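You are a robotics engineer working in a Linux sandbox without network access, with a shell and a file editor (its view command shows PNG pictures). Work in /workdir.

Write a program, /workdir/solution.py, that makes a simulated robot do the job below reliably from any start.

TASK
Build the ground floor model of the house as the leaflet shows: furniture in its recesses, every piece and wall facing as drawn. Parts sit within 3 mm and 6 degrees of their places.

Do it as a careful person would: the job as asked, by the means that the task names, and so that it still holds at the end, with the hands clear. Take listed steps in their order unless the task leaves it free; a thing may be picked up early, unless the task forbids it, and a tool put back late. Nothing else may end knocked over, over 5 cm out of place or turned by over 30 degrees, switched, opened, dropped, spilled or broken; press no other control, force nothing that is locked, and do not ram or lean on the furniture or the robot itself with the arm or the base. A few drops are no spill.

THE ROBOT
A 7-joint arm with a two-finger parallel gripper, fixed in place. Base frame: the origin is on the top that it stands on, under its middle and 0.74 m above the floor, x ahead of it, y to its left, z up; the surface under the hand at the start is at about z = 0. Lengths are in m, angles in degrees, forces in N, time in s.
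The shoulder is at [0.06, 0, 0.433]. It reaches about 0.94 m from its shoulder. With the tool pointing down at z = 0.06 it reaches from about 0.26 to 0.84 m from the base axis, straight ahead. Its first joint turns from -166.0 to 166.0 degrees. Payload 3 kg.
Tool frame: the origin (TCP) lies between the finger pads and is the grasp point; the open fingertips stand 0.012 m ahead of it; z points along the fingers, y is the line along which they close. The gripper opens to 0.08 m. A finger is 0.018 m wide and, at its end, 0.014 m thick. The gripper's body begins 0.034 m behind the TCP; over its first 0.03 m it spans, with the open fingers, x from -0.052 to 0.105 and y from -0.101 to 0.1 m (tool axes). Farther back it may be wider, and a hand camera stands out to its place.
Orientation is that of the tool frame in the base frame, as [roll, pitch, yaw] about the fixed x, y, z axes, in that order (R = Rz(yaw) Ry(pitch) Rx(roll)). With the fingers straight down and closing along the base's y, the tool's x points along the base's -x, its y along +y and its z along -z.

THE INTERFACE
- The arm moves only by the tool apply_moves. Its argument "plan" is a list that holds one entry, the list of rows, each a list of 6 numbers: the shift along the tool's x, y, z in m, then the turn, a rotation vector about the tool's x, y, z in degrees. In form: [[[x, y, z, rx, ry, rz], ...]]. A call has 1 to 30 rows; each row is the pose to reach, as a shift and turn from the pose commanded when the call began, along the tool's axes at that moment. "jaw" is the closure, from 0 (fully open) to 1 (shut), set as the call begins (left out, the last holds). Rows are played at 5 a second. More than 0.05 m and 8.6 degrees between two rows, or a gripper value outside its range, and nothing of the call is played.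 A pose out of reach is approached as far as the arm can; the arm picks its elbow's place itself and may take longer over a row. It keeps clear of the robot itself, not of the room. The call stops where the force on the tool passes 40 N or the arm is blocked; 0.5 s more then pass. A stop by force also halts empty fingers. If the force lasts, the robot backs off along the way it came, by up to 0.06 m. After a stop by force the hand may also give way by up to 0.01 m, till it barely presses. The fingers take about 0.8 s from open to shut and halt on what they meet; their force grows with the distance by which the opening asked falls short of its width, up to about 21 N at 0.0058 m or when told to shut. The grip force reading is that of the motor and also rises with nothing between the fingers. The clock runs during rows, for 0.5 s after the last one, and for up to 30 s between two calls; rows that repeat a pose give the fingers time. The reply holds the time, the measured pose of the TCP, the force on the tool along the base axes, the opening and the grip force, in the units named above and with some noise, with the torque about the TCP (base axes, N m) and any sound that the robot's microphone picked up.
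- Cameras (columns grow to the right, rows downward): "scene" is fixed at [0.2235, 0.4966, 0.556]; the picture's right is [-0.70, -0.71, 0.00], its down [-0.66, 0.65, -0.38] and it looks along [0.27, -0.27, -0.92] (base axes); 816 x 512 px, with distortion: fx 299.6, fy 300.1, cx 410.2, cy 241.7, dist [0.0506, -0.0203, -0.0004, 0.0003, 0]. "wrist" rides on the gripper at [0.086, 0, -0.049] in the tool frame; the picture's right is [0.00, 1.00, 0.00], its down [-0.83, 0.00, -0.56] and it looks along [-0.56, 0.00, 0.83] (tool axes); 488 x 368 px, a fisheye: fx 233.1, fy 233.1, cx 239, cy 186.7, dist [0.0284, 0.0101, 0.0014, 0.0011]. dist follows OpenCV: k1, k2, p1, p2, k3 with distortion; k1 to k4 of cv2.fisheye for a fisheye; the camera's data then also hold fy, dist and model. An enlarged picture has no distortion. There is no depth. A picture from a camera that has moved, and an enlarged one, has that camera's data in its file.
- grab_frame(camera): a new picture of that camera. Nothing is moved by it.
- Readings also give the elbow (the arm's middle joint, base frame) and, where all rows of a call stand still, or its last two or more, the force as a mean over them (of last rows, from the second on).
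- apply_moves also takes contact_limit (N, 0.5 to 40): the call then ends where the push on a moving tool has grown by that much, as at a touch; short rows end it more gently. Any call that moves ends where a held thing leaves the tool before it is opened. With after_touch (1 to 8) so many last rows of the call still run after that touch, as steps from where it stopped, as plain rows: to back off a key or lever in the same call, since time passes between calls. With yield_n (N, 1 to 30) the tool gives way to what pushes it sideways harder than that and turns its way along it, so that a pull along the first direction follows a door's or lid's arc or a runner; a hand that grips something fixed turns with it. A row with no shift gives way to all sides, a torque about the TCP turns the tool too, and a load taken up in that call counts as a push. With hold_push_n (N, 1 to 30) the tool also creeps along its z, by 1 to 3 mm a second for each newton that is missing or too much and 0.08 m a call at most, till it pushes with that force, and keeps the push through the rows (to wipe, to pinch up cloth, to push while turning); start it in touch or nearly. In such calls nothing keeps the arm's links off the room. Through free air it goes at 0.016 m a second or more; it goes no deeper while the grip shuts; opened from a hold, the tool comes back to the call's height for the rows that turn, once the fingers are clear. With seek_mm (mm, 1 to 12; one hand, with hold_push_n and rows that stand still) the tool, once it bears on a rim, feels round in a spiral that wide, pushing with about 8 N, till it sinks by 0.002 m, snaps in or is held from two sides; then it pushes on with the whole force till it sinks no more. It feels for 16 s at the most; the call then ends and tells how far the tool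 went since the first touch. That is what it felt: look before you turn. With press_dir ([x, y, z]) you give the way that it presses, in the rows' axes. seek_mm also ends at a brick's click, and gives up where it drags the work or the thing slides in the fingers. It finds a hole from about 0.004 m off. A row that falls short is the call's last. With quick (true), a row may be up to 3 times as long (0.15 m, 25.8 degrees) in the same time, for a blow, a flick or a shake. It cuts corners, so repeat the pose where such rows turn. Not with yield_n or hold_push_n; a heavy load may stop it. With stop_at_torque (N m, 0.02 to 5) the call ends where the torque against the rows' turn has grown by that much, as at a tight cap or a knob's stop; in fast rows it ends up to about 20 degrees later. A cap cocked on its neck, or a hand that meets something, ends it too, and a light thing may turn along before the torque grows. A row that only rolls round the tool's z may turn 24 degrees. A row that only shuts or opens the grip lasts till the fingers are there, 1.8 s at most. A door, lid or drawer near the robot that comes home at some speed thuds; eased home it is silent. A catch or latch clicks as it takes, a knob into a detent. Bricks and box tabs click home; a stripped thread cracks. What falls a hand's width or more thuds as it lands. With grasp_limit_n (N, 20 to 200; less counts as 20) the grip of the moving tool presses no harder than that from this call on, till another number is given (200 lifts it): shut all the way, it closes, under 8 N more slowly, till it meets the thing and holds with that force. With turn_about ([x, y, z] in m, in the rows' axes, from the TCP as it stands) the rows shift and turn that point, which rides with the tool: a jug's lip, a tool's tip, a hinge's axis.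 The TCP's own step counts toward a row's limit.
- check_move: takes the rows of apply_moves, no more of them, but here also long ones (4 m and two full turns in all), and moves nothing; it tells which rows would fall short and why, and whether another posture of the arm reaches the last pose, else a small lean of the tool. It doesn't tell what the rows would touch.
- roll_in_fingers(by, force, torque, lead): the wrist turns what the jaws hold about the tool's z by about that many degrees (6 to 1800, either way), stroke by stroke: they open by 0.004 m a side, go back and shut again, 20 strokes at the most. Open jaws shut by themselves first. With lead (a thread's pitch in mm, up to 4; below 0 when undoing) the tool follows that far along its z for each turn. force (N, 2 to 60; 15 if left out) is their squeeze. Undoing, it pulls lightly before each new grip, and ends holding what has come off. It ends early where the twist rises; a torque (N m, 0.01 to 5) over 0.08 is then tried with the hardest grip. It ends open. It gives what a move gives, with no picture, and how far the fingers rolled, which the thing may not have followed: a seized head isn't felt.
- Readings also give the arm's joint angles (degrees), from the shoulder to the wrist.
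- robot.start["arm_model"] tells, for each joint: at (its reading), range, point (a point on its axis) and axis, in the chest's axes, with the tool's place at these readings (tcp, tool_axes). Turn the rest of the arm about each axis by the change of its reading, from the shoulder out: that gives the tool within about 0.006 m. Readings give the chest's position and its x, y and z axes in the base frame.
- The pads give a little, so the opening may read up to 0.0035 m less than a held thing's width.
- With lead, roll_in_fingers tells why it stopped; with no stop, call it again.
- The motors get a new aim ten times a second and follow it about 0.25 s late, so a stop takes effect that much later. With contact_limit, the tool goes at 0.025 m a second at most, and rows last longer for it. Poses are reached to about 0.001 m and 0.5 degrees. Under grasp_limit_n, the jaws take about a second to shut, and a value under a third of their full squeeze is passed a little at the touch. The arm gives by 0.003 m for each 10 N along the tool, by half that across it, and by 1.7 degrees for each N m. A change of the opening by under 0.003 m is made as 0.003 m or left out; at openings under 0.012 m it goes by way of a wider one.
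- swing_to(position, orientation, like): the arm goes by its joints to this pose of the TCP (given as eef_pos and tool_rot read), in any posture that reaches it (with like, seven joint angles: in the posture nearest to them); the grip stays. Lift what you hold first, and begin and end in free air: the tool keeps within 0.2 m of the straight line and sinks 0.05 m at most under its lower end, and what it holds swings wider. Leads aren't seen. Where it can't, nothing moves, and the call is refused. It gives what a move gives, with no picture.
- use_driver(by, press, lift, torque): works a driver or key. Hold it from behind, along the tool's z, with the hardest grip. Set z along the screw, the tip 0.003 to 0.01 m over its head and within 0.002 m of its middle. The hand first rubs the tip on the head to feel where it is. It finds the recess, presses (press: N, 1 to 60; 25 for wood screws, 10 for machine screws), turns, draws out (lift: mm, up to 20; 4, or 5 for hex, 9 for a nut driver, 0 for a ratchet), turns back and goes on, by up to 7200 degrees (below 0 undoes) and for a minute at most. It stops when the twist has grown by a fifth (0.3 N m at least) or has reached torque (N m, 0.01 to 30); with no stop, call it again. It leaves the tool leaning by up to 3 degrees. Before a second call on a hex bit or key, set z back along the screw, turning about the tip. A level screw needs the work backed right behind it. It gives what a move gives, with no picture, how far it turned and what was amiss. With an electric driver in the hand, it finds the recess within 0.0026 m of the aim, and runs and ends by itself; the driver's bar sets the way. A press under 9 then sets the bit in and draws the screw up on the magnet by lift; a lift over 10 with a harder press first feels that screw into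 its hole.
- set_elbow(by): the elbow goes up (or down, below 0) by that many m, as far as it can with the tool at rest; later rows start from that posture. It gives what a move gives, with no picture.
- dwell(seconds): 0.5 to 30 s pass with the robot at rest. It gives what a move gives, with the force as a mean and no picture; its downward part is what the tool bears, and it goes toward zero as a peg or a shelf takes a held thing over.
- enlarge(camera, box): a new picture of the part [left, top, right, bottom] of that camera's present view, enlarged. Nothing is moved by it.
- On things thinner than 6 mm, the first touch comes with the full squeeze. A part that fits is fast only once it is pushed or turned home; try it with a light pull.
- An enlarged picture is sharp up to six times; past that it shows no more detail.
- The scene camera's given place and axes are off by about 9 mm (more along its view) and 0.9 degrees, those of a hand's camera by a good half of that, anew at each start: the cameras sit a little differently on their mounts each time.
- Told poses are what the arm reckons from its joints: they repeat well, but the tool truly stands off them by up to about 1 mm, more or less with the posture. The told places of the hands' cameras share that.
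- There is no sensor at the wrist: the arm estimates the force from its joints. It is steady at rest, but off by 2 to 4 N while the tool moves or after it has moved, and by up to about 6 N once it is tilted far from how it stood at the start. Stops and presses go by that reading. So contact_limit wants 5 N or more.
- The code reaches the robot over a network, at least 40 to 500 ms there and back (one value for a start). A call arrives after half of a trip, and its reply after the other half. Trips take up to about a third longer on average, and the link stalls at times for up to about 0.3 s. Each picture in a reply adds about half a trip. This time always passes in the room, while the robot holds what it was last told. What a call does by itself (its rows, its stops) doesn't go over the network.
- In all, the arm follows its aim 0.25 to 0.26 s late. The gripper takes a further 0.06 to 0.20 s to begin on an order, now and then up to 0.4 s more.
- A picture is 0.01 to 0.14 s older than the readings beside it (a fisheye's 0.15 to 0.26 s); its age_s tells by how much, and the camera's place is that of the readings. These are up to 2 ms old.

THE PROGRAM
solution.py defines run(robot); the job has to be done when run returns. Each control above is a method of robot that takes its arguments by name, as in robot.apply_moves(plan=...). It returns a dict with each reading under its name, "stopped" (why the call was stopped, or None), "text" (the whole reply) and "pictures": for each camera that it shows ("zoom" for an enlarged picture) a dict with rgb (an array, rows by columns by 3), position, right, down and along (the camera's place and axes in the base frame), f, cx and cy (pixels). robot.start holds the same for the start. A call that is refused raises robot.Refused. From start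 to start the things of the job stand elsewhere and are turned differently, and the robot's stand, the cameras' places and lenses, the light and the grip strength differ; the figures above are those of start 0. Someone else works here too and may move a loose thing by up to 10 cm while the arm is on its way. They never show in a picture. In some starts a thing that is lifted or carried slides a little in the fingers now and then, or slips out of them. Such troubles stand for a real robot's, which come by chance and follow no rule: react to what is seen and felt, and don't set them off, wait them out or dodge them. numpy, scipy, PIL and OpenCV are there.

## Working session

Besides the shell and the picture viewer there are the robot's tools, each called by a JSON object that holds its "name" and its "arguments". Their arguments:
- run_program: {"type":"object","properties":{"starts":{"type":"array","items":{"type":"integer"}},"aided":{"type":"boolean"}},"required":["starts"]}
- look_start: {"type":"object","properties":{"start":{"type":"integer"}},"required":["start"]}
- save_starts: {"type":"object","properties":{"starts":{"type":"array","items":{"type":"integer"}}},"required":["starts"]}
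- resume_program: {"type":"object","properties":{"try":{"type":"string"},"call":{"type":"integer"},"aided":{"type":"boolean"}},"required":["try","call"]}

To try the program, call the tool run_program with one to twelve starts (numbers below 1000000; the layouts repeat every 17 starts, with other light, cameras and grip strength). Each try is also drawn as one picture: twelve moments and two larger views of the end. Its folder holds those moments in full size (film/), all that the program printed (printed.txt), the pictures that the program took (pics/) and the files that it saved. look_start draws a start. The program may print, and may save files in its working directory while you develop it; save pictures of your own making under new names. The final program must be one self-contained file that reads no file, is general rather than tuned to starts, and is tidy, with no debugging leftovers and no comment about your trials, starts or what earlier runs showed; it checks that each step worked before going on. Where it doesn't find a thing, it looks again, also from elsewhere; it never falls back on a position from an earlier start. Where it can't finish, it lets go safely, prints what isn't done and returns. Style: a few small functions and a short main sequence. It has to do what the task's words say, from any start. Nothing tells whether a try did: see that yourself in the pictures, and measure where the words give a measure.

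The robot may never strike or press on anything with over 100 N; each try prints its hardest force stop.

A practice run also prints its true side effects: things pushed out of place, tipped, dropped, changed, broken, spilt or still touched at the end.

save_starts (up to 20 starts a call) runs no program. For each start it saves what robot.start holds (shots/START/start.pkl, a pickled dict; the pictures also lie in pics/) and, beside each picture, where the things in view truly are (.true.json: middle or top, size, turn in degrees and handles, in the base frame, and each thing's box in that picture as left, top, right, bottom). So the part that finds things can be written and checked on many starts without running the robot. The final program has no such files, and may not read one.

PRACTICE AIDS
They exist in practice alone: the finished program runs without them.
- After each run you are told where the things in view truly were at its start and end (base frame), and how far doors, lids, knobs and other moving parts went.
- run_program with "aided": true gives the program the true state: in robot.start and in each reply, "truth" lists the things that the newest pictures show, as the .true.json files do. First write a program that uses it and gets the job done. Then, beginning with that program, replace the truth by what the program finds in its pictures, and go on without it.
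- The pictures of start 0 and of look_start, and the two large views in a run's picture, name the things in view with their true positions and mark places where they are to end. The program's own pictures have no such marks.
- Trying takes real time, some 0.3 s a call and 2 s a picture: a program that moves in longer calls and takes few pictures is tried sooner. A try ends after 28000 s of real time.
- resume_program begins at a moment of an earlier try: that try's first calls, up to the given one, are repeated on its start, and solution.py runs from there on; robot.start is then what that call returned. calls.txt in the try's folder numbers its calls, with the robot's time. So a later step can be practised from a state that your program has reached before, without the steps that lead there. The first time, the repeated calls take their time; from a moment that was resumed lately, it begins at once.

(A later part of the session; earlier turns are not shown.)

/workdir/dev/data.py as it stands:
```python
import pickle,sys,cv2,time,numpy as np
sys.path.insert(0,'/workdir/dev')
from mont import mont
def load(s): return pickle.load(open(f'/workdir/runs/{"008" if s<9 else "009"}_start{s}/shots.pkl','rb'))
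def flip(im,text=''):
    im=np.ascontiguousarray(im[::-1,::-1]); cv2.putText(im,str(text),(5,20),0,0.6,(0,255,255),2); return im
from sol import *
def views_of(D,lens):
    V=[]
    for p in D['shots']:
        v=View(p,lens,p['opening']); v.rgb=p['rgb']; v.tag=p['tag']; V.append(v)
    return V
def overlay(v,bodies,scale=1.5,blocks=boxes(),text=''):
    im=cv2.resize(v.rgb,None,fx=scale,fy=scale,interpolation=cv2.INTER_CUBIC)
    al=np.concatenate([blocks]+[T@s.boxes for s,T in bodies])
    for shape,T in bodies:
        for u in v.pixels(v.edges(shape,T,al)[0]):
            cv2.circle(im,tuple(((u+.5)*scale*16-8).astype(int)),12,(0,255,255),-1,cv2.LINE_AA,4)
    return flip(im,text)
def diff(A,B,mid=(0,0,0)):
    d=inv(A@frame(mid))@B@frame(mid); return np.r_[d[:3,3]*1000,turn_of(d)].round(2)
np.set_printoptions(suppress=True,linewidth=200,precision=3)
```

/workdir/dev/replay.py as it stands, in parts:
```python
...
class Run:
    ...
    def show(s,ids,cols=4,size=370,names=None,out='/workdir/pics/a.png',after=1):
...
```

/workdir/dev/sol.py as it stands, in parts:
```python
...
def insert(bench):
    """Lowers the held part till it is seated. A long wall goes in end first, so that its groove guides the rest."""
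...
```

```bash
cd /workdir && dev/lg 018_start18 160 | grep -v "contact_limit': 7" | sed -n 101,190p; cat > /tmp/a.py <<'E'
import sys; sys.path.insert(0,'/workdir/dev')
from replay import *
R=Run('018_start18')
for e in R.L['events']:
    if e[0] in (149,253,254): print(e[3])
E
python3 /tmp/a.py
```

```text
    #333 apply_moves {'contact_limit': 8} F [-0.8, -2.5, -0.9] w22.9   
    #342 apply_moves {'contact_limit': 6} F [0.7, -1.6, -1.7] w5.7 [-0.2 -0.3  2.6  0.   0.2 -0. ] stopped in row 10: touch 
  seated False
== lounge wall None cpu 6
>> lounge wall call 345 real 1057
  recognise lounge wall [82, 83] 0.40 0.36 [548.5  48.8  42.8] yaw -130.5 tilt 0.1
  seated True
== lounge wall None cpu 3
>> spine wall call 352 real 1069
  recognise spine wall [84, 85] 0.36 0.35 [729.7 284.8  43.6] yaw -158.3 tilt 5.3
  recognise spine wall [84, 85, 86] 0.34 0.29 [732.8 284.2  39.8] yaw -158.4 tilt 1.1
  plan spine wall final c4.9 tilt 1 0 w6.0 o13.0 a280 [30.  0. 56.] in [ 0. -1. 50.] up [ 12. -33.  35.] 15s
    #371 apply_moves {'contact_limit': 8} F [-0.6, -0.1, 0.0] w22.9   
    #381 apply_moves {'contact_limit': 6} F [-2.3, -1.2, 3.5] w5.7 [-0.7 -0.5  1.9 -0.   0.2 -0. ] stopped in row 12: touch 
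  seated True
== spine wall None cpu 21
>> front door wall call 384 real 1158
  recognise front door wall [91, 92] 0.43 0.42 [708.6 330.3  45.2] yaw 21.4 tilt 6.5
  recognise front door wall [91, 92, 93] 0.31 0.25 [714.9 329.9  39.6] yaw -158.4 tilt 0.0
  plan front door wall final c5.1 tilt 0 0 w6.0 o13.0 a280 [30.  0. 56.] in [-0. -0. 50.] up [  6. -26.  42.] 33s
    #400 apply_moves {'contact_limit': 8} F [-1.2, -2.0, -0.4] w22.9   
    #409 apply_moves {'contact_limit': 6} F [-1.9, -0.2, 0.8] w5.7 [-0.8  0.1  1.6  0.2  0.1 -0.1] stopped in row 12: touch 
  seated True
== front door wall None cpu 40
>> kitchen wall call 412 real 1266
  recognise kitchen wall [98, 99] 0.65 0.57 [ 301.4 -111.5   36.3] yaw -135.6 tilt 0.1
  plan kitchen wall final c4.4 tilt 0 0 w6.0 o13.0 a216 [ 0.  0. 50.] in [31. 29. 26.] up [20. -4. 46.] 25s
    #422 apply_moves {'contact_limit': 8} F [-0.6, -1.4, -1.6] w22.9   
  !! put there is no way to its place
  !! install there is no way to its place
    #433 apply_moves {'contact_limit': 6} F [-1.2, -1.7, -1.3] w5.5 [ 0.4  0.3 -0.1  0.   0.1 -0.3] stopped in row 14: touch 
  seated True
  seated True
  seated True
  seated True
  seated True
  seated True
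  seated True
  seated True
  review: missing ['kitchen wall', 'patio door wall', 'gable wall']
>> kitchen wall call 440 real 1352
  recognise kitchen wall [105, 106] 0.45 0.21 [377.9 335.5  27.6] yaw 15.6 tilt 0.2
  seated False
  plan kitchen wall final c2.3 tilt 0 0 w6.0 o13.0 a216 [ 0.  0. 50.] in [-0. -0. 50.] up [ 0.  0. 50.] 2s
    #454 apply_moves {'contact_limit': 8} F [-0.2, -1.9, -1.2] w22.4   
    #467 apply_moves {'contact_limit': 6} F [-0.1, 0.3, -1.1] w5.5 [-0.6 -0.8  0.5 -0.1  0.2  0.1] stopped in row 23: touch 
  seated True
== kitchen wall None cpu 5
>> patio door wall call 470 real 1419
  recognise patio door wall [111, 112] 0.34 0.28 [ 335.9 -147.3   35.4] yaw -135.6 tilt 0.7
  recognise patio door wall [111, 112, 113] 0.33 0.24 [ 336.  -147.5   36.2] yaw -135.7 tilt 0.1
  plan patio door wall final c3.7 tilt 0 0 w6.0 o13.0 a280 [12.  0. 48.] in [ 0. -0. 50.] up [ 0.  0. 50.] 20s
    #484 apply_moves {'contact_limit': 8} F [-0.7, -0.4, -1.2] w22.4   
    #496 apply_moves {'contact_limit': 6} F [-0.4, -0.5, -1.0] w5.7 [ 0.2  0.   0.1  0.1 -0.1 -0. ] stopped in row 24: touch 
  seated True
== patio door wall None cpu 26
>> gable wall call 499 real 1529
  recognise gable wall [118, 119] 0.49 0.44 [ 370.8 -183.4   36.4] yaw -135.7 tilt 0.2
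  plan gable wall final c3.7 tilt 0 0 w6.0 o13.0 a359 [12.  0. 48.] in [ 0. -0. 50.] up [ 0.  0. 50.] 22s
    #513 apply_moves {'contact_limit': 8} F [0.9, 0.3, -1.4] w22.9   
    #523 apply_moves {'contact_limit': 6} F [0.9, -0.9, -0.9] w5.5 [-0.3  0.3  1.   0.1  0.1  0.1] stopped in row 23: touch 
  seated True
== gable wall None cpu 25
  seated True
  seated True
  seated True
  seated True
  seated True
  seated True
  seated True
  seated True
  seated True
  seated True
  seated True
  review: missing []
real 1643 cpu 376 mem 1047
time: 485.3
eef_pos: [0.2909, -0.1009, 0.0774]
tool_rot: [-179.6, 7.6, -28.7]
force: [0.1, -1.6, -1.2]
ft_torque: [0.3, 0.04, -0.03]
grip_width: 0.0299
finger_force: 0.2
joint angles: [-28.2, 26.3, -10.8, 163.7, -62.0, -4.4, -127.8]
elbow: [0.24, -0.114, 0.68]
joints allow a turn about the tool's z of: [360.0, -90.0]
chest position: [0.0, -0.0002, 0.4329]
chest axes: [[1.0, 0.0, 0.0], [0.0, 1.0, 0.0], [0.0, 0.0, 1.0]]
stopped in row 4: the force on the tool changed by as much as was asked; the commanded pose now lies on the row's line, as far along as the tool got
time: 780.5
eef_pos: [0.2567, -0.0063, 0.0744]
tool_rot: [-179.4, -23.2, 85.8]
force: [-0.3, -2.4, -2.0]
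ft_torque: [0.36, 0.03, -0.17]
grip_width: 0.0257
finger_force: 26.1
joint angles: [-1.5, 23.8, -1.6, 164.8, 108.3, 25.2, -19.0]
elbow: [0.263, -0.0081, 0.6889]
out of reach, approached as far as the arm can: row 6 (row 6: the arm would meet the robot's body; short by 0.006 m and 0.0 degrees)
joints allow a turn about the tool's z of: [140.0, -50.0]
chest position: [0.0, -0.0002, 0.4329]
chest axes: [[1.0, 0.0, 0.0], [0.0, 1.0, 0.0], [0.0, 0.0, 1.0]]
time: 781.4
eef_pos: [0.2567, -0.0063, 0.0744]
tool_rot: [-179.4, -23.2, 85.7]
force: [-0.2, -2.3, -1.9]
ft_torque: [0.34, 0.04, -0.16]
grip_width: 0.0257
finger_force: 25.6
joint angles: [-1.5, 23.7, -1.6, 164.8, 108.3, 25.2, -19.0]
elbow: [0.263, -0.0081, 0.6889]
out of reach, approached as far as the arm can: row 1 (row 1: the arm would meet the robot's body; short by 0.007 m and 0.0 degrees)
joints allow a turn about the tool's z of: [140.0, -50.0]
chest position: [0.0, -0.0002, 0.4329]
chest axes: [[1.0, 0.0, 0.0], [0.0, 1.0, 0.0], [0.0, 0.0, 1.0]]
```

```bash
cd /workdir && cut -c1-150 runs/018_start29/log.txt | grep -v "'jaw'\|large\|contact_limit': 7\|is_seated" | sed -n 8,125p
```

```text
  plan sofa final c3.0 tilt 1 0 w48.0 o55.0 a276 [ 0.  0. 22.] in [-1.  0. 50.] up [ 0.  0. 50.] 7s
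    fit approach sofa v [22] q 0.72 [ 0.2  0.9  0.7  1.2  0.2 -0.1]
    fit approach sofa v [22, 16, 17] q 0.48 [ 0.1  0.2  0.5 -0.1  0.4 -0.2]
    #84 apply_moves {'contact_limit': 8} F [1.0, 0.8, 0.1] w65.0   
    fit sight sofa v [23] q 0.60 [ 0.1  0.6  0.2  0.2 -0.2  0.1]
    fit sight base v [23] q 0.65 [ 0.2  0.4  0.1  0.  -0.  -0.1]
    fit sight sofa v [24] q 0.61 [-0.1 -0.2  0.1  0.1 -0.1  0. ]
    fit sight base v [24] q 0.54 [ 0.5  0.1  0.   0.  -0.  -0.1]
    steer [-0.1  0.3  0.3 -0.4  0.3  0. ]
    #98 apply_moves {'contact_limit': 6} F [-1.0, 0.0, 1.1] w47.9 [ 0.   0.4  5.1 -0.4  0.3  0. ] stopped in row 3: touch 
    fit sight sofa v [25] q 0.61 [ 0.  -0.  -0.  -0.  -0.1  0. ]
    fit sight base v [25] q 0.54 [-0.  -0.2  0.1  0.  -0.  -0. ]
    steer [ 0.2 -0.   0.1 -0.  -0.1 -0.1]
    #106 apply_moves {'contact_limit': 6} F [-0.6, 1.1, 1.1] w47.9 [ 0.3 -0.1  4.9 -0.1 -0.3 -0.3] stopped in row 4: touch 
    fit sight sofa v [26] q 0.61 [ 0.  0.  0.  0. -0. -0.]
    fit sight base v [26] q 0.53 [ 0.2  0.1  0.1  0.  -0.   0. ]
    steer [ 0.2  0.2  0.2  0.2 -0.   0.3]
    #113 apply_moves {'contact_limit': 6} F [-0.5, 0.3, 0.2] w47.9 [ 0.6  0.6  5.7  0.2 -0.   0.3] stopped in row 4: touch 
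    fit sight sofa v [27] q 0.61 [ 0.  -0.  -0.  -0.1 -0.  -0. ]
    fit sight base v [27] q 0.58 [-0.2 -0.   0.1  0.  -0.   0. ]
    steer [ 0.1 -0.2 -0.2 -0.1 -0.2 -0.2]
    #120 apply_moves {'contact_limit': 6} F [-0.5, 0.5, 0.3] w47.9 [ 0.5  0.4  5.2 -0.1 -0.3 -0.2] stopped in row 4: touch 
    fit sight sofa v [28] q 0.60 [ 0.  0. -0.  0. -0. -0.]
    fit sight base v [28] q 0.56 [ 0.1 -0.1  0.1  0.  -0.   0. ]
    steer [ 0.5  0.  -0.3  0.2  0.1  0.3]
    #129 apply_moves {'contact_limit': 6} F [0.5, 1.2, 1.0] w47.9 [1.1 0.7 5.6 0.2 0.1 0.3] stopped in row 4: touch 
  !! put it does not go in
  !! install it does not go in
    fit sight sofa v [29] q 0.60 [ 0.1  0.1  0.   0.1 -0.   0. ]
    fit sight sofa v [30] q 0.63 [-0. -0.  0. -0.  0. -0.]
    #139 apply_moves {'contact_limit': 6} F [-0.8, 0.5, 0.4] w47.9 [-0.  -0.4  2.4  0.1 -0.2  0.1] stopped in row 13: touch 
    fit review base v [31, 32] q 0.75 [-0.4 -0.4 -0.1  0.   0.1  0.2]
  review: missing ['sofa', 'table', 'cabinet', 'kitchen', 'staircase', 'lounge wall', 'spine wall', 'front door wall', 'kitchen wall', 'patio door wal
>> sofa call 147 real 394
  recognise sofa [33, 34] 0.34 0.23 [529.7  32.   18.3] yaw 60.9 tilt 2.3
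  recognise sofa [33, 34, 35] 0.33 0.20 [529.3  32.2  18. ] yaw 60.8 tilt 0.1
  seated False
  plan sofa final c3.4 tilt 0 0 w48.0 o55.0 a276 [ 0.  0. 22.] in [-0. -0. 50.] up [ 0.  0. 50.] 1s
    fit approach sofa v [36] q 0.70 [ 0.   0.1  0.   0.1  0.  -0. ]
    fit approach sofa v [36, 33, 34, 35] q 0.57 [ 0.  0.  0.  0.  0. -0.]
    #164 apply_moves {'contact_limit': 8} F [1.0, 1.0, 0.6] w64.6   
    fit sight sofa v [37] q 0.60 [ 0.1  0.3  0.1 -0.1 -0.1  0. ]
    fit sight base v [37] q 0.70 [-0.2  0.1  0.1  0.  -0.  -0.1]
    fit sight sofa v [38] q 0.59 [ 0.1 -0.2  0.1 -0.2 -0.   0. ]
    fit sight base v [38] q 0.58 [ 0.3  0.1  0.1  0.  -0.  -0.1]
    steer [ 0.3 -0.1 -0.   0.1  0.2 -0.2]
    #176 apply_moves {'contact_limit': 6} F [-1.1, 0.3, -0.1] w47.9 [ 0.1 -0.2  4.   0.1  0.2 -0.2] stopped in row 4: touch 
    fit sight sofa v [39] q 0.60 [-0.1 -0.2  0.1 -0.3 -0.  -0. ]
    fit sight base v [39] q 0.56 [ 0.3  0.3  0.1  0.  -0.  -0.1]
    steer [ 0.2 -0.1  0.4  0.1 -0.3 -0.1]
    #182 apply_moves {'contact_limit': 6} F [-1.2, 0.5, 0.6] w47.9 [ 0.3  0.1  4.3  0.1 -0.3 -0.1] stopped in row 3: touch 
    fit sight sofa v [40] q 0.59 [ 0.  -0.1  0.  -0.1 -0.1 -0. ]
    fit sight base v [40] q 0.61 [-0.1 -0.2  0.1  0.  -0.   0.2]
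    steer [-0.2 -0.2 -0.2 -0.2  0.1  0.3]
    #189 apply_moves {'contact_limit': 6} F [-0.5, 2.2, -0.3] w47.9 [-0.5  0.2  1.5 -0.2  0.1  0.3] stopped in row 6: touch 
  seated True
== sofa None cpu 8
>> table call 192 real 480
  plan table final c7.9 tilt 6 7 w30.0 o37.0 a84 [ 0.  0. 27.] in [ 5. -2. 50.] up [15.  6. 47.] 9s
    fit approach table v [42] q 0.75 [ 0.1 -0.5 -0.4 -0.5  0.1 -0.1]
    fit approach table v [42, 12, 13] q 0.67 [-0.1 -0.1  0.   0.   0.1  0.1]
    #196 apply_moves {'contact_limit': 8} F [-0.8, 1.4, -0.1] w46.7   
    fit sight table v [43] q 0.67 [ 0.6 -0.1 -0.3 -0.1 -0.4  0.3]
    fit sight base v [43] q 0.79 [-0.  -0.6 -0.   0.   0.   0.2]
    fit sight table v [44] q 0.72 [-0.3 -0.   0.2 -0.1  0.1  0.2]
    fit sight base v [44] q 0.76 [ 0.2  0.   0.1  0.   0.  -0.1]
    steer [-0.2 -0.2  0.4  0.   0.2 -0.2]
    #208 apply_moves {'contact_limit': 6} F [0.2, 1.4, 0.5] w29.3 [ 0.  -0.1  0.9  0.   0.2 -0.2] stopped in row 8: touch 
  seated True
== table None cpu 9
>> cabinet call 211 real 518
  plan cabinet PARK c14.4 tilt 25 68 w12.8 o19.8 a179 [-10.   0.  49.] in [  3. -21.  45.] up [ 0.  0. 50.] 11s
    fit approach cabinet v [46] q 0.79 [-0.3  0.5  1.1 -0.1 -0.5  0. ]
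    fit approach cabinet v [46, 20, 21] q 0.52 [ 0.   0.1  0.1 -0.4 -0.2  1.1]
    #218 apply_moves {'contact_limit': 8} F [0.6, 2.0, 0.2] w30.4   
    fit sight cabinet v [47] q 0.76 [-0.2 -0.  -0.1 -0.  -0.3 -0.1]
    fit sight cabinet v [48] q 0.77 [-0.  -0.1  0.  -0.1  0.  -0.1]
    #228 apply_moves {'contact_limit': 6} F [-0.1, -0.4, -0.6] w12.5 [ 0.1  0.   0.7  0.  -0.1  0.2] stopped in row 12: touch 
== cabinet None cpu 12
>> cabinet call 230 real 573
  recognise cabinet [49, 50] 0.35 0.21 [529.   11.8  30.5] yaw -177.8 tilt 0.2
  recognise cabinet [49, 50, 51] 0.36 0.19 [528.9  12.4  29.9] yaw -179.0 tilt 0.1
  seated False
  plan cabinet final c2.1 tilt 0 0 w12.8 o19.8 a312 [ 0.  0. 45.] in [ 0.  0. 50.] up [ 0.  0. 50.] 1s
    fit approach cabinet v [52] q 0.82 [-0.5  0.7 -0.  -0.2  0.1 -0.6]
    fit approach cabinet v [52, 49, 50, 51] q 0.54 [-0.   0.3  0.1 -0.2 -0.   2. ]
    #248 apply_moves {'contact_limit': 8} F [-1.0, 1.1, 1.0] w29.6   
    fit sight cabinet v [53] q 0.81 [-1.1 -0.  -0.1 -0.1  0.1  0. ]
    fit sight base v [53] q 0.76 [-0.8  0.2 -0.   0.  -0.  -0. ]
    fit sight cabinet v [54] q 0.76 [ 0.1 -0.  -0.1 -0.1 -0.3  0. ]
    fit sight base v [54] q 0.70 [-0.4 -0.1  0.   0.  -0.   0.2]
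    steer [-0.6 -0.3  0.2 -0.   0.2 -0.1]
    #261 apply_moves {'contact_limit': 6} F [-0.8, 0.9, 0.2] w12.5 [-0.3 -0.3  0.9 -0.   0.2 -0.1] stopped in row 6: touch 
  seated True
== cabinet None cpu 8
>> kitchen call 264 real 648
  plan kitchen final c5.3 tilt 1 0 w20.0 o27.0 a216 [ 0.  0. 32.] in [25.  3. 43.] up [ 6. 18. 46.] 9s
    fit approach kitchen v [56] q 0.82 [-0.2  0.4 -0.3  0.9  1.  -0.1]
    fit approach kitchen v [56, 18, 19] q 0.68 [-0.   0.1 -0.1  0.2  0.1 -0.2]
    #270 apply_moves {'contact_limit': 8} F [0.1, 1.4, 0.4] w36.5   
    fit sight kitchen v [57] q 0.73 [ 0.7  0.3 -0.3  0.2  0.6 -0.1]
    fit sight base v [57] q 0.81 [ 1.  -0.3 -0.   0.   0.  -0.2]
    fit sight kitchen v [58] q 0.77 [-0.2  0.1  0.1  0.2  0.  -0.1]
    fit sight base v [58] q 0.72 [0.4 0.1 0.  0.  0.  0.1]
    steer [ 0.2  0.2  0.6  0.3 -0.1  0. ]
    #282 apply_moves {'contact_limit': 6} F [-1.2, 0.1, 1.5] w19.0 [ 0.2 -0.1  0.8  0.2  0.   0. ] stopped in row 8: touch 
  seated True
== kitchen None cpu 10
>> staircase call 285 real 706
  plan staircase final c6.0 tilt 7 7 w26.0 o33.0 a352 [ 0. 18. 36.] in [-5.  3. 50.] up [ 0.  0. 50.] 7s
    fit approach staircase v [60] q 0.84 [-0.2  0.2  0.1 -0.   0.4 -0.4]
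    fit approach staircase v [60, 14, 15] q 0.69 [-0.2 -0.  -0.1 -0.5  0.3 -0.2]
    #290 apply_moves {'contact_limit': 8} F [-1.7, 0.6, -0.6] w42.9   
    fit sight staircase v [61] q 0.76 [-0.1  0.4  0.2 -1.2  0.  -0. ]
    fit sight base v [61] q 0.68 [-0.7  0.9  0.   0.   0.   0.1]
    fit sight staircase v [62] q 0.72 [-0.  -0.4  0.2 -0.5  0.   0. ]
    fit sight base v [62] q 0.67 [ 0.1 -0.1  0.   0.   0.  -0.2]
    steer [ 0.2 -0.   0.  -0.   0.1  0.1]
```

```bash
cd /workdir && cut -c1-150 runs/018_start29/log.txt | grep -v "'jaw'\|large\|contact_limit': 7\|is_seated\|seated True\|fit sight base" | sed -n '/>> lounge/,$p' | head -120
```

```text
>> lounge wall call 311 real 784
  recognise lounge wall [65, 66] 0.31 0.27 [108.6 397.3  40.4] yaw 10.6 tilt 0.3
  recognise lounge wall [65, 66, 67] 0.32 0.28 [108.9 397.2  40. ] yaw 10.7 tilt 0.1
  plan lounge wall final c4.8 tilt 0 0 w6.0 o13.0 a359 [-30.   0.  56.] in [ 0.  0. 50.] up [ 0.  0. 50.] 23s
    fit approach lounge wall v [68] q 0.86 [ 0.8 -0.2 -0.4  0.2 -0.2 -0. ]
    fit approach lounge wall v [68, 65, 66, 67] q 0.74 [-0.   0.2 -0.   0.4  0.   0. ]
    #328 apply_moves {'contact_limit': 8} F [0.1, 0.5, 0.2] w22.8   
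    #330 apply_moves {} F [-0.2, 0.8, -1.7] w0.0 [-352.8    2.8   46.2    0.6    0.1   12.5] stopped in row 9: the held thing left the tool; the comma
  !! take it did not come free
  !! install it did not come free
  recognise lounge wall [71, 72] 0.48 0.42 [ 97.7 391.2  44.9] yaw 10.9 tilt 9.8
  find_again lounge wall True [ 79. 392. 113.] cpu 5
>> lounge wall call 342 real 891
  seated False
  plan lounge wall final c5.5 tilt 10 0 w6.0 o13.0 a359 [-24.   0.  54.] in [ 4. -8. 49.] up [ 0.  0. 50.] 1s
    fit approach lounge wall v [73] q 0.87 [ 1.6 -1.5 -0.6 -0.5 -0.6 -0. ]
    fit approach lounge wall v [73, 71, 72] q 0.66 [ 0.1 -0.2 -0.3  0.2 -0.1  0.2]
    #348 apply_moves {'contact_limit': 8} F [-0.3, 0.6, 0.4] w23.2   
    fit sight lounge wall v [74] q 0.73 [ 0.9  0.1  0.2  0.1  0.3 -0. ]
    fit sight lounge wall v [75] q 0.78 [-0.2  0.   0.4  0.1  0.3 -0. ]
    steer [-0.2  0.4 -0.1 -0.2 -0.   0.2]
    #361 apply_moves {'contact_limit': 6} F [-0.5, 1.4, -0.4] w5.7 [-0.5  0.1  7.4 -0.  -0.8  0. ] stopped in row 7: touch 
    fit sight lounge wall v [76] q 0.77 [-0.6  0.   0.3  0.   0.6 -0. ]
    steer [-0.3  0.  -0.1 -0.  -0.2 -0. ]
    #368 apply_moves {'contact_limit': 6} F [0.4, 0.2, -0.8] w5.7 [-0.9  0.3  8.1  0.1 -1.2 -0. ] stopped in row 5: touch 
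    fit sight lounge wall v [77] q 0.78 [-0.8 -0.   0.1  0.   0.8 -0. ]
    steer [-0.1 -0.2  0.3  0.3  0.2 -0.1]
    #377 apply_moves {'contact_limit': 6} F [-0.6, -0.2, -0.9] w5.7 [-1.2  0.4  8.5  0.3 -0.8  0.1] stopped in row 6: touch 
    fit sight lounge wall v [78] q 0.82 [-0.5 -0.  -0.   0.   0.5 -0. ]
    steer [ 0.2  0.1  0.1 -0.1 -0.2  0.1]
    #384 apply_moves {'contact_limit': 6} F [0.7, 0.8, 2.7] w5.7 [-0.2  0.7  8.6  0.  -1.4  0. ] stopped in row 6: touch 
    fit sight lounge wall v [79] q 0.79 [-0.8  0.  -0.2  0.   0.8  0. ]
    steer [ 0.1  0.2 -0.4 -0.1  0.3  0. ]
    #390 apply_moves {'contact_limit': 6} F [0.2, 1.4, 0.5] w5.7 [-1.  -0.1  8.2 -0.  -0.8 -0.1] stopped in row 6: touch 
  !! put it does not go in
  !! install it does not go in
    fit sight lounge wall v [80] q 0.81 [-0.2  0.  -0.3 -0.   0.5  0.1]
    fit sight lounge wall v [81] q 0.82 [-0.4  0.  -0.3  0.   0.3 -0. ]
    #399 apply_moves {'contact_limit': 6} F [-0.7, 1.6, 2.1] w5.7 [-0.3  0.2  2.   0.  -0.2  0.2] stopped in row 12: touch 
    fit review base v [82, 83] q 0.75 [-0.3  0.1 -0.7 -0.1 -0.  -0.1]
  review: missing ['lounge wall', 'spine wall', 'front door wall', 'kitchen wall', 'patio door wall', 'gable wall']
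>> lounge wall call 406 real 1059
  recognise lounge wall [84, 85] 0.49 0.41 [529.3  52.   32.6] yaw 151.1 tilt 0.1
  seated False
  plan lounge wall final c4.9 tilt 0 0 w6.0 o13.0 a359 [-24.   0.  54.] in [-0. -0. 50.] up [ 0.  0. 50.] 2s
    fit approach lounge wall v [86] q 0.85 [ 0.2  0.2  0.3 -0.  -0.  -0. ]
    fit approach lounge wall v [86, 84, 85] q 0.82 [ 0.   0.   0.  -0.1  0.  -0.1]
    #417 apply_moves {'contact_limit': 8} F [-1.7, 1.0, -0.2] w22.8   
    #419 apply_moves {} F [0.2, 1.8, -2.2] w0.0 [  79.4 -326.7   36.8   -0.1   -0.5  152.8] stopped in row 7: the held thing left the tool; the comman
  !! take it did not come free
  !! install it did not come free
  recognise lounge wall [89, 90] 0.45 0.38 [514.   21.5   3.3] yaw 152.0 tilt 90.3
  find_again lounge wall True [550.  40. 102.] cpu 3
>> lounge wall call 431 real 1109
  seated False
  plan lounge wall PARK c47.3 tilt 53 37 w27.0 o34.0 a32 [100. -12.  50.] in [-19. -35.  30.] up [ 0.  0. 50.] 5s
    fit approach lounge wall v [91] q 0.82 [-0.2 -0.1  1.   0.   0.2  0.2]
    fit approach lounge wall v [91, 89, 90] q 0.69 [-0.2 -0.2  0.7  0.2  0.2  0.1]
    #436 apply_moves {'contact_limit': 8} F [-2.1, 1.4, -0.7] w44.5   
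    fit sight lounge wall v [92] q 0.78 [-0.3 -0.2 -0.2 -0.  -0.1  0.2]
    fit sight lounge wall v [93] q 0.80 [ 0.2  0.5  0.1  0.1 -0.1  0.3]
    #446 apply_moves {'contact_limit': 6} F [0.5, 0.3, -0.1] w26.2 [ 0.1 -1.1  0.9 -0.3 -0.1  0.2] stopped in row 13: touch 
== lounge wall None cpu 6
    fit review base v [94, 95] q 0.70 [ 0.6 -0.2  0.9 -0.   0.   0.1]
  seated False
  review: missing ['sofa', 'lounge wall', 'spine wall', 'front door wall', 'kitchen wall', 'patio door wall', 'gable wall']
>> sofa call 453 real 1157
  recognise sofa [96, 97] 0.39 0.29 [525.9 356.3  32. ] yaw -1.7 tilt 1.2
== sofa None cpu 3
>> lounge wall call 460 real 1172
  recognise lounge wall [98, 99] 0.42 0.35 [489.9  51.4  32.5] yaw 60.8 tilt 0.1
  seated False
  plan lounge wall final c5.1 tilt 0 0 w6.0 o13.0 a359 [-30.   0.  50.] in [-0.  0. 50.] up [ 0.  0. 50.] 2s
    fit approach lounge wall v [100] q 0.85 [-0.1 -0.1 -0.5  0.1 -0.1  0. ]
    fit approach lounge wall v [100, 98, 99] q 0.81 [-0.  -0.   0.   0.1  0.   0. ]
    #472 apply_moves {'contact_limit': 8} F [-0.6, 1.0, 0.0] w23.2   
    fit sight lounge wall v [101] q 0.77 [ 0.7  0.   0.2  0.1 -0.3  0. ]
    fit sight lounge wall v [102] q 0.80 [-0.2  0.   0.2  0.1 -0.1 -0. ]
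    steer [ 0.1  0.2  0.   0.1 -0.  -0.1]
    #482 apply_moves {'contact_limit': 6} F [-0.8, -0.3, 2.1] w5.7 [-0.6 -0.2  7.1 -0.2 -0.7 -0.1] stopped in row 7: touch 
    fit sight lounge wall v [103] q 0.77 [-0.5 -0.  -0.1  0.   0.4 -0. ]
    steer [-0.   0.   0.1 -0.3  0.2  0.3]
    #490 apply_moves {'contact_limit': 6} F [-0.3, 0.7, 0.8] w5.7 [ 0.6  0.8  8.1 -0.3 -1.3  0.4] stopped in row 5: touch 
    fit sight lounge wall v [104] q 0.80 [0.  0.1 0.1 0.  0.2 0. ]
    steer [-0.1 -0.3  0.5  0.2  0.5 -0.3]
    #497 apply_moves {'contact_limit': 6} F [-0.3, 2.6, -0.5] w5.7 [-0.9 -0.7  7.4  0.3 -0.6 -0.1] stopped in row 6: touch 
    fit sight lounge wall v [105] q 0.79 [-0.6 -0.  -0.2  0.   0.7 -0. ]
    steer [-0.2  0.  -0.6 -0.2  0.1  0.1]
    #503 apply_moves {'contact_limit': 6} F [-1.3, 1.7, 0.2] w5.7 [ 0.1 -0.1  8.  -0.2 -0.9 -0.1] stopped in row 6: touch 
    fit sight lounge wall v [106] q 0.78 [-0.4  0.  -0.2  0.   0.5 -0. ]
    steer [-0.  -0.1 -0.3  0.1  0.1  0.1]
    #509 apply_moves {'contact_limit': 6} F [-1.1, 0.5, 0.2] w5.7 [ 0.5  0.5  8.2  0.1 -1.   0. ] stopped in row 6: touch 
  !! put it does not go in
  !! install it does not go in
    fit sight lounge wall v [107] q 0.81 [-0.1  0.  -0.2 -0.   0.4  0. ]
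    fit sight lounge wall v [108] q 0.82 [-0.4 -0.  -0.3  0.   0.3 -0. ]
    #518 apply_moves {'contact_limit': 6} F [0.0, 0.4, 1.4] w5.7 [-0.7  0.1  1.9  0.2 -0.3  0.5] stopped in row 12: touch 
    fit review base v [109, 110] q 0.71 [ 0.2  0.  -0.2 -0.   0.1 -0. ]
  review: missing ['lounge wall', 'spine wall', 'front door wall', 'kitchen wall', 'patio door wall', 'gable wall']
>> lounge wall call 526 real 1285
  recognise lounge wall [111, 112] 0.44 0.37 [529.7  51.6  31.7] yaw 151.3 tilt 0.2
  seated False
  plan lounge wall final c5.0 tilt 0 0 w6.0 o13.0 a359 [-24.   0.  52.] in [-0. -0. 50.] up [ 0.  0. 50.] 1s
    fit approach lounge wall v [113] q 0.83 [ 1.   0.2  0.3  0.3 -0.6 -0. ]
    fit approach lounge wall v [113, 111, 112] q 0.80 [ 0.3 -0.  -0.   0.  -0.  -0. ]
    #538 apply_moves {'contact_limit': 8} F [-0.1, 1.2, -0.5] w22.8   
    fit sight lounge wall v [114] q 0.77 [-0.   0.1  0.5  0.1  0.   0.1]
    fit sight lounge wall v [115] q 0.78 [-0.  -0.   0.5  0.  -0.1 -0. ]
    steer [ 0.1  1.4 -1.3  0.2 -0.3 -0.4]
    #552 apply_moves {'contact_limit': 6} F [-0.3, 2.0, -0.9] w5.7 [-0.8  0.5  6.7 -0.1 -0.7 -0.2] stopped in row 7: touch 
    fit sight lounge wall v [116] q 0.78 [-0.6  0.   0.3  0.   0.6 -0. ]
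    steer [-0.  -0.3 -0.3  0.4  0.2  0.1]
    #558 apply_moves {'contact_limit': 6} F [0.2, 1.1, 1.5] w5.7 [ 0.4 -0.8  4.4  0.1  0.3 -0.1] stopped in row 9: touch 
    fit sight lounge wall v [117] q 0.79 [-0.9 -0.1  0.2  0.   1.  -0.1]
    steer [ 0.2  0.1  0.2  0.3 -0.1 -0.1]
    #564 apply_moves {'contact_limit': 6} F [-0.3, 0.9, 0.0] w5.7 [ 0.3  0.   7.8  0.3 -1.  -0.1] stopped in row 6: touch 
    fit sight lounge wall v [118] q 0.78 [-0.9  0.  -0.1  0.   1.  -0. ]
    steer [ 0.   0.2 -0.2 -0.1  0.4 -0. ]
    #570 apply_moves {'contact_limit': 6} F [-2.0, 0.5, -0.4] w5.7 [-0.4  0.2  8.4  0.1 -0.9  0.1] stopped in row 7: touch 
    fit sight lounge wall v [119] q 0.79 [-0.5  0.1 -0.2  0.   0.6  0.1]
```

```bash
cd /workdir && cut -c1-150 runs/018_start29/log.txt | grep -v "'jaw'\|large\|contact_limit': 7\|is_seated\|seated True" | sed -n '/v \[119\]/,$p' | head -60; cat > /tmp/a.py <<'E'
import sys; sys.path.insert(0,'/workdir/dev')
from replay import *
R=Run('018_start29')
R.show([75,76],cols=2,size=730)
E
python3 /tmp/a.py
```

```text
    fit sight lounge wall v [119] q 0.79 [-0.5  0.1 -0.2  0.   0.6  0.1]
    fit sight base v [119] q 0.78 [ 0.1 -0.5  0.   0.   0.   0. ]
    steer [-0.2 -0.1 -0.1  0.1  0.5  0.1]
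    #578 apply_moves {'contact_limit': 6} F [-1.2, 1.8, -2.8] w5.7 [-1.1  0.5  8.9 -0.  -1.2  0.1] stopped in row 5: touch 
  !! put it does not go in
  !! install it does not go in
    fit sight lounge wall v [120] q 0.81 [-0.5 -0.  -0.2  0.   0.7  0. ]
    fit sight lounge wall v [121] q 0.82 [-0.4 -0.  -0.4  0.   0.3 -0. ]
    #587 apply_moves {'contact_limit': 6} F [-1.0, 0.6, 1.0] w5.7 [ 0.2  0.   2.9 -0.3 -0.2 -0.1] stopped in row 13: touch 
    fit review base v [122, 123] q 0.73 [-0.   0.6 -0.2  0.   0.1 -0.1]
  review: missing ['lounge wall', 'spine wall', 'front door wall', 'kitchen wall', 'patio door wall', 'gable wall']
>> lounge wall call 595 real 1409
  recognise lounge wall [124, 125] 0.43 0.37 [529.5  52.5  32. ] yaw 150.8 tilt 0.2
  seated False
  plan lounge wall final c5.0 tilt 0 0 w6.0 o13.0 a359 [-24.   0.  52.] in [-0. -0. 50.] up [ 0.  0. 50.] 2s
    fit approach lounge wall v [126] q 0.84 [ 1.1  0.6  0.   0.3 -0.5 -0. ]
    fit approach lounge wall v [126, 124, 125] q 0.78 [ 0.5  0.1  0.  -0.1  0.  -0.1]
    #606 apply_moves {'contact_limit': 8} F [-1.4, 1.5, -1.2] w22.8   
    fit sight lounge wall v [127] q 0.75 [ 0.4 -0.1  0.4 -0.  -0.4  0.1]
    fit sight base v [127] q 0.75 [-0.2 -0.3  0.   0.  -0.   0. ]
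    fit sight lounge wall v [128] q 0.79 [-0.4 -0.   0.3  0.   0.2 -0.1]
    fit sight base v [128] q 0.79 [-0.2 -0.2  0.   0.   0.   0. ]
    steer [ 0.3 -0.4  0.5 -0.   0.   0.3]
    #620 apply_moves {'contact_limit': 6} F [-0.6, 0.5, 0.0] w5.7 [ 0.8  0.1  0.5 -0.1 -0.1 -0.1] stopped in row 11: touch 
== lounge wall None cpu 6
>> spine wall call 623 real 1473
  recognise spine wall [130, 131] 0.32 0.29 [116.7 348.9  42. ] yaw 11.0 tilt 0.4
  recognise spine wall [130, 131, 132] 0.44 0.37 [116.6 348.9  40.3] yaw 11.0 tilt 0.4
  plan spine wall final c5.1 tilt 0 0 w6.0 o13.0 a280 [30.  0. 56.] in [ 0. -0. 50.] up [ 0.  0. 50.] 21s
    fit approach spine wall v [133] q 0.85 [-0.4 -0.5 -0.6 -0.3  0.5 -0.1]
    fit approach spine wall v [133, 130, 131, 132] q 0.74 [ 0.1 -0.1 -0.   0.   0.1 -0.1]
    #639 apply_moves {'contact_limit': 8} F [-0.9, 0.9, -0.3] w22.8   
    fit sight spine wall v [134] q 0.78 [ 0.4  0.   0.5 -0.  -0.2  0. ]
    fit sight base v [134] q 0.82 [ 0.   0.3  0.  -0.  -0.  -0.1]
    fit sight spine wall v [135] q 0.76 [0.1 0.1 0.5 0.1 0.  0. ]
    fit sight base v [135] q 0.81 [ 0.1  0.1  0.  -0.  -0.  -0. ]
    steer [ 0.2 -0.1  0.   0.1  0.1 -0.1]
    #648 apply_moves {'contact_limit': 6} F [-1.2, 0.6, 0.6] w5.7 [-0.2  0.1  1.4 -0.3 -0.  -0.1] stopped in row 11: touch 
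== spine wall None cpu 27
>> front door wall call 651 real 1568
  recognise front door wall [137, 138] 0.31 0.23 [125.7 300.   39.9] yaw 10.9 tilt 0.4
  recognise front door wall [137, 138, 139] 0.29 0.22 [126.1 300.   39.8] yaw 10.9 tilt 0.4
  plan front door wall final c6.1 tilt 0 0 w6.0 o13.0 a260 [36.  0. 56.] in [ 0. -0. 50.] up [ 0.  0. 50.] 36s
    fit approach front door wall v [140] q 0.80 [ 0.6 -0.3  0.4  0.2 -0.2  0. ]
    fit approach front door wall v [140, 137, 138, 139] q 0.70 [-0.1  0.  -0.1  0.2  0.  -0. ]
    #670 apply_moves {'contact_limit': 8} F [-0.9, 0.5, 0.4] w22.8   
    fit sight front door wall v [141] q 0.82 [-0.3  0.   0.1 -0.  -0.1  0. ]
    fit sight base v [141] q 0.83 [-0.1  0.7  0.   0.  -0.  -0. ]
    fit sight front door wall v [142] q 0.81 [ 0.2 -0.2 -0.  -0.1 -0.1  0. ]
    fit sight base v [142] q 0.66 [ 0.2 -0.5  0.  -0.  -0.  -0.1]
    steer [ 0.  -0.  -0.1  0.1  0.4  0. ]
    #680 apply_moves {'contact_limit': 6} F [-0.9, 0.6, -0.1] w5.7 [ 0.2 -0.2  0.5 -0.   0.2  0. ] stopped in row 13: touch 
== front door wall None cpu 44
>> kitchen wall call 683 real 1705
  recognise kitchen wall [144, 145] 0.55 0.47 [731.4 304.7  36.7] yaw 0.9 tilt 0.4
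  plan kitchen wall final c2.0 tilt 0 0 w6.0 o13.0 a216 [ 0.  0. 50.] in [ 0. -0. 50.] up [ 0.  0. 50.] 19s
    fit approach kitchen wall v [146] q 0.80 [ 0.5  0.   0.   0.   0.1 -0.2]
    fit approach kitchen wall v [146, 144, 145] q 0.67 [ 0.1  0.1  0.1  0.1  0.1 -0.1]
    #694 apply_moves {'contact_limit': 8} F [-1.3, 1.1, 0.1] w22.8   
    fit sight kitchen wall v [147] q 0.77 [ 0.4  0.1 -0.3  0.1 -0.  -0. ]
```

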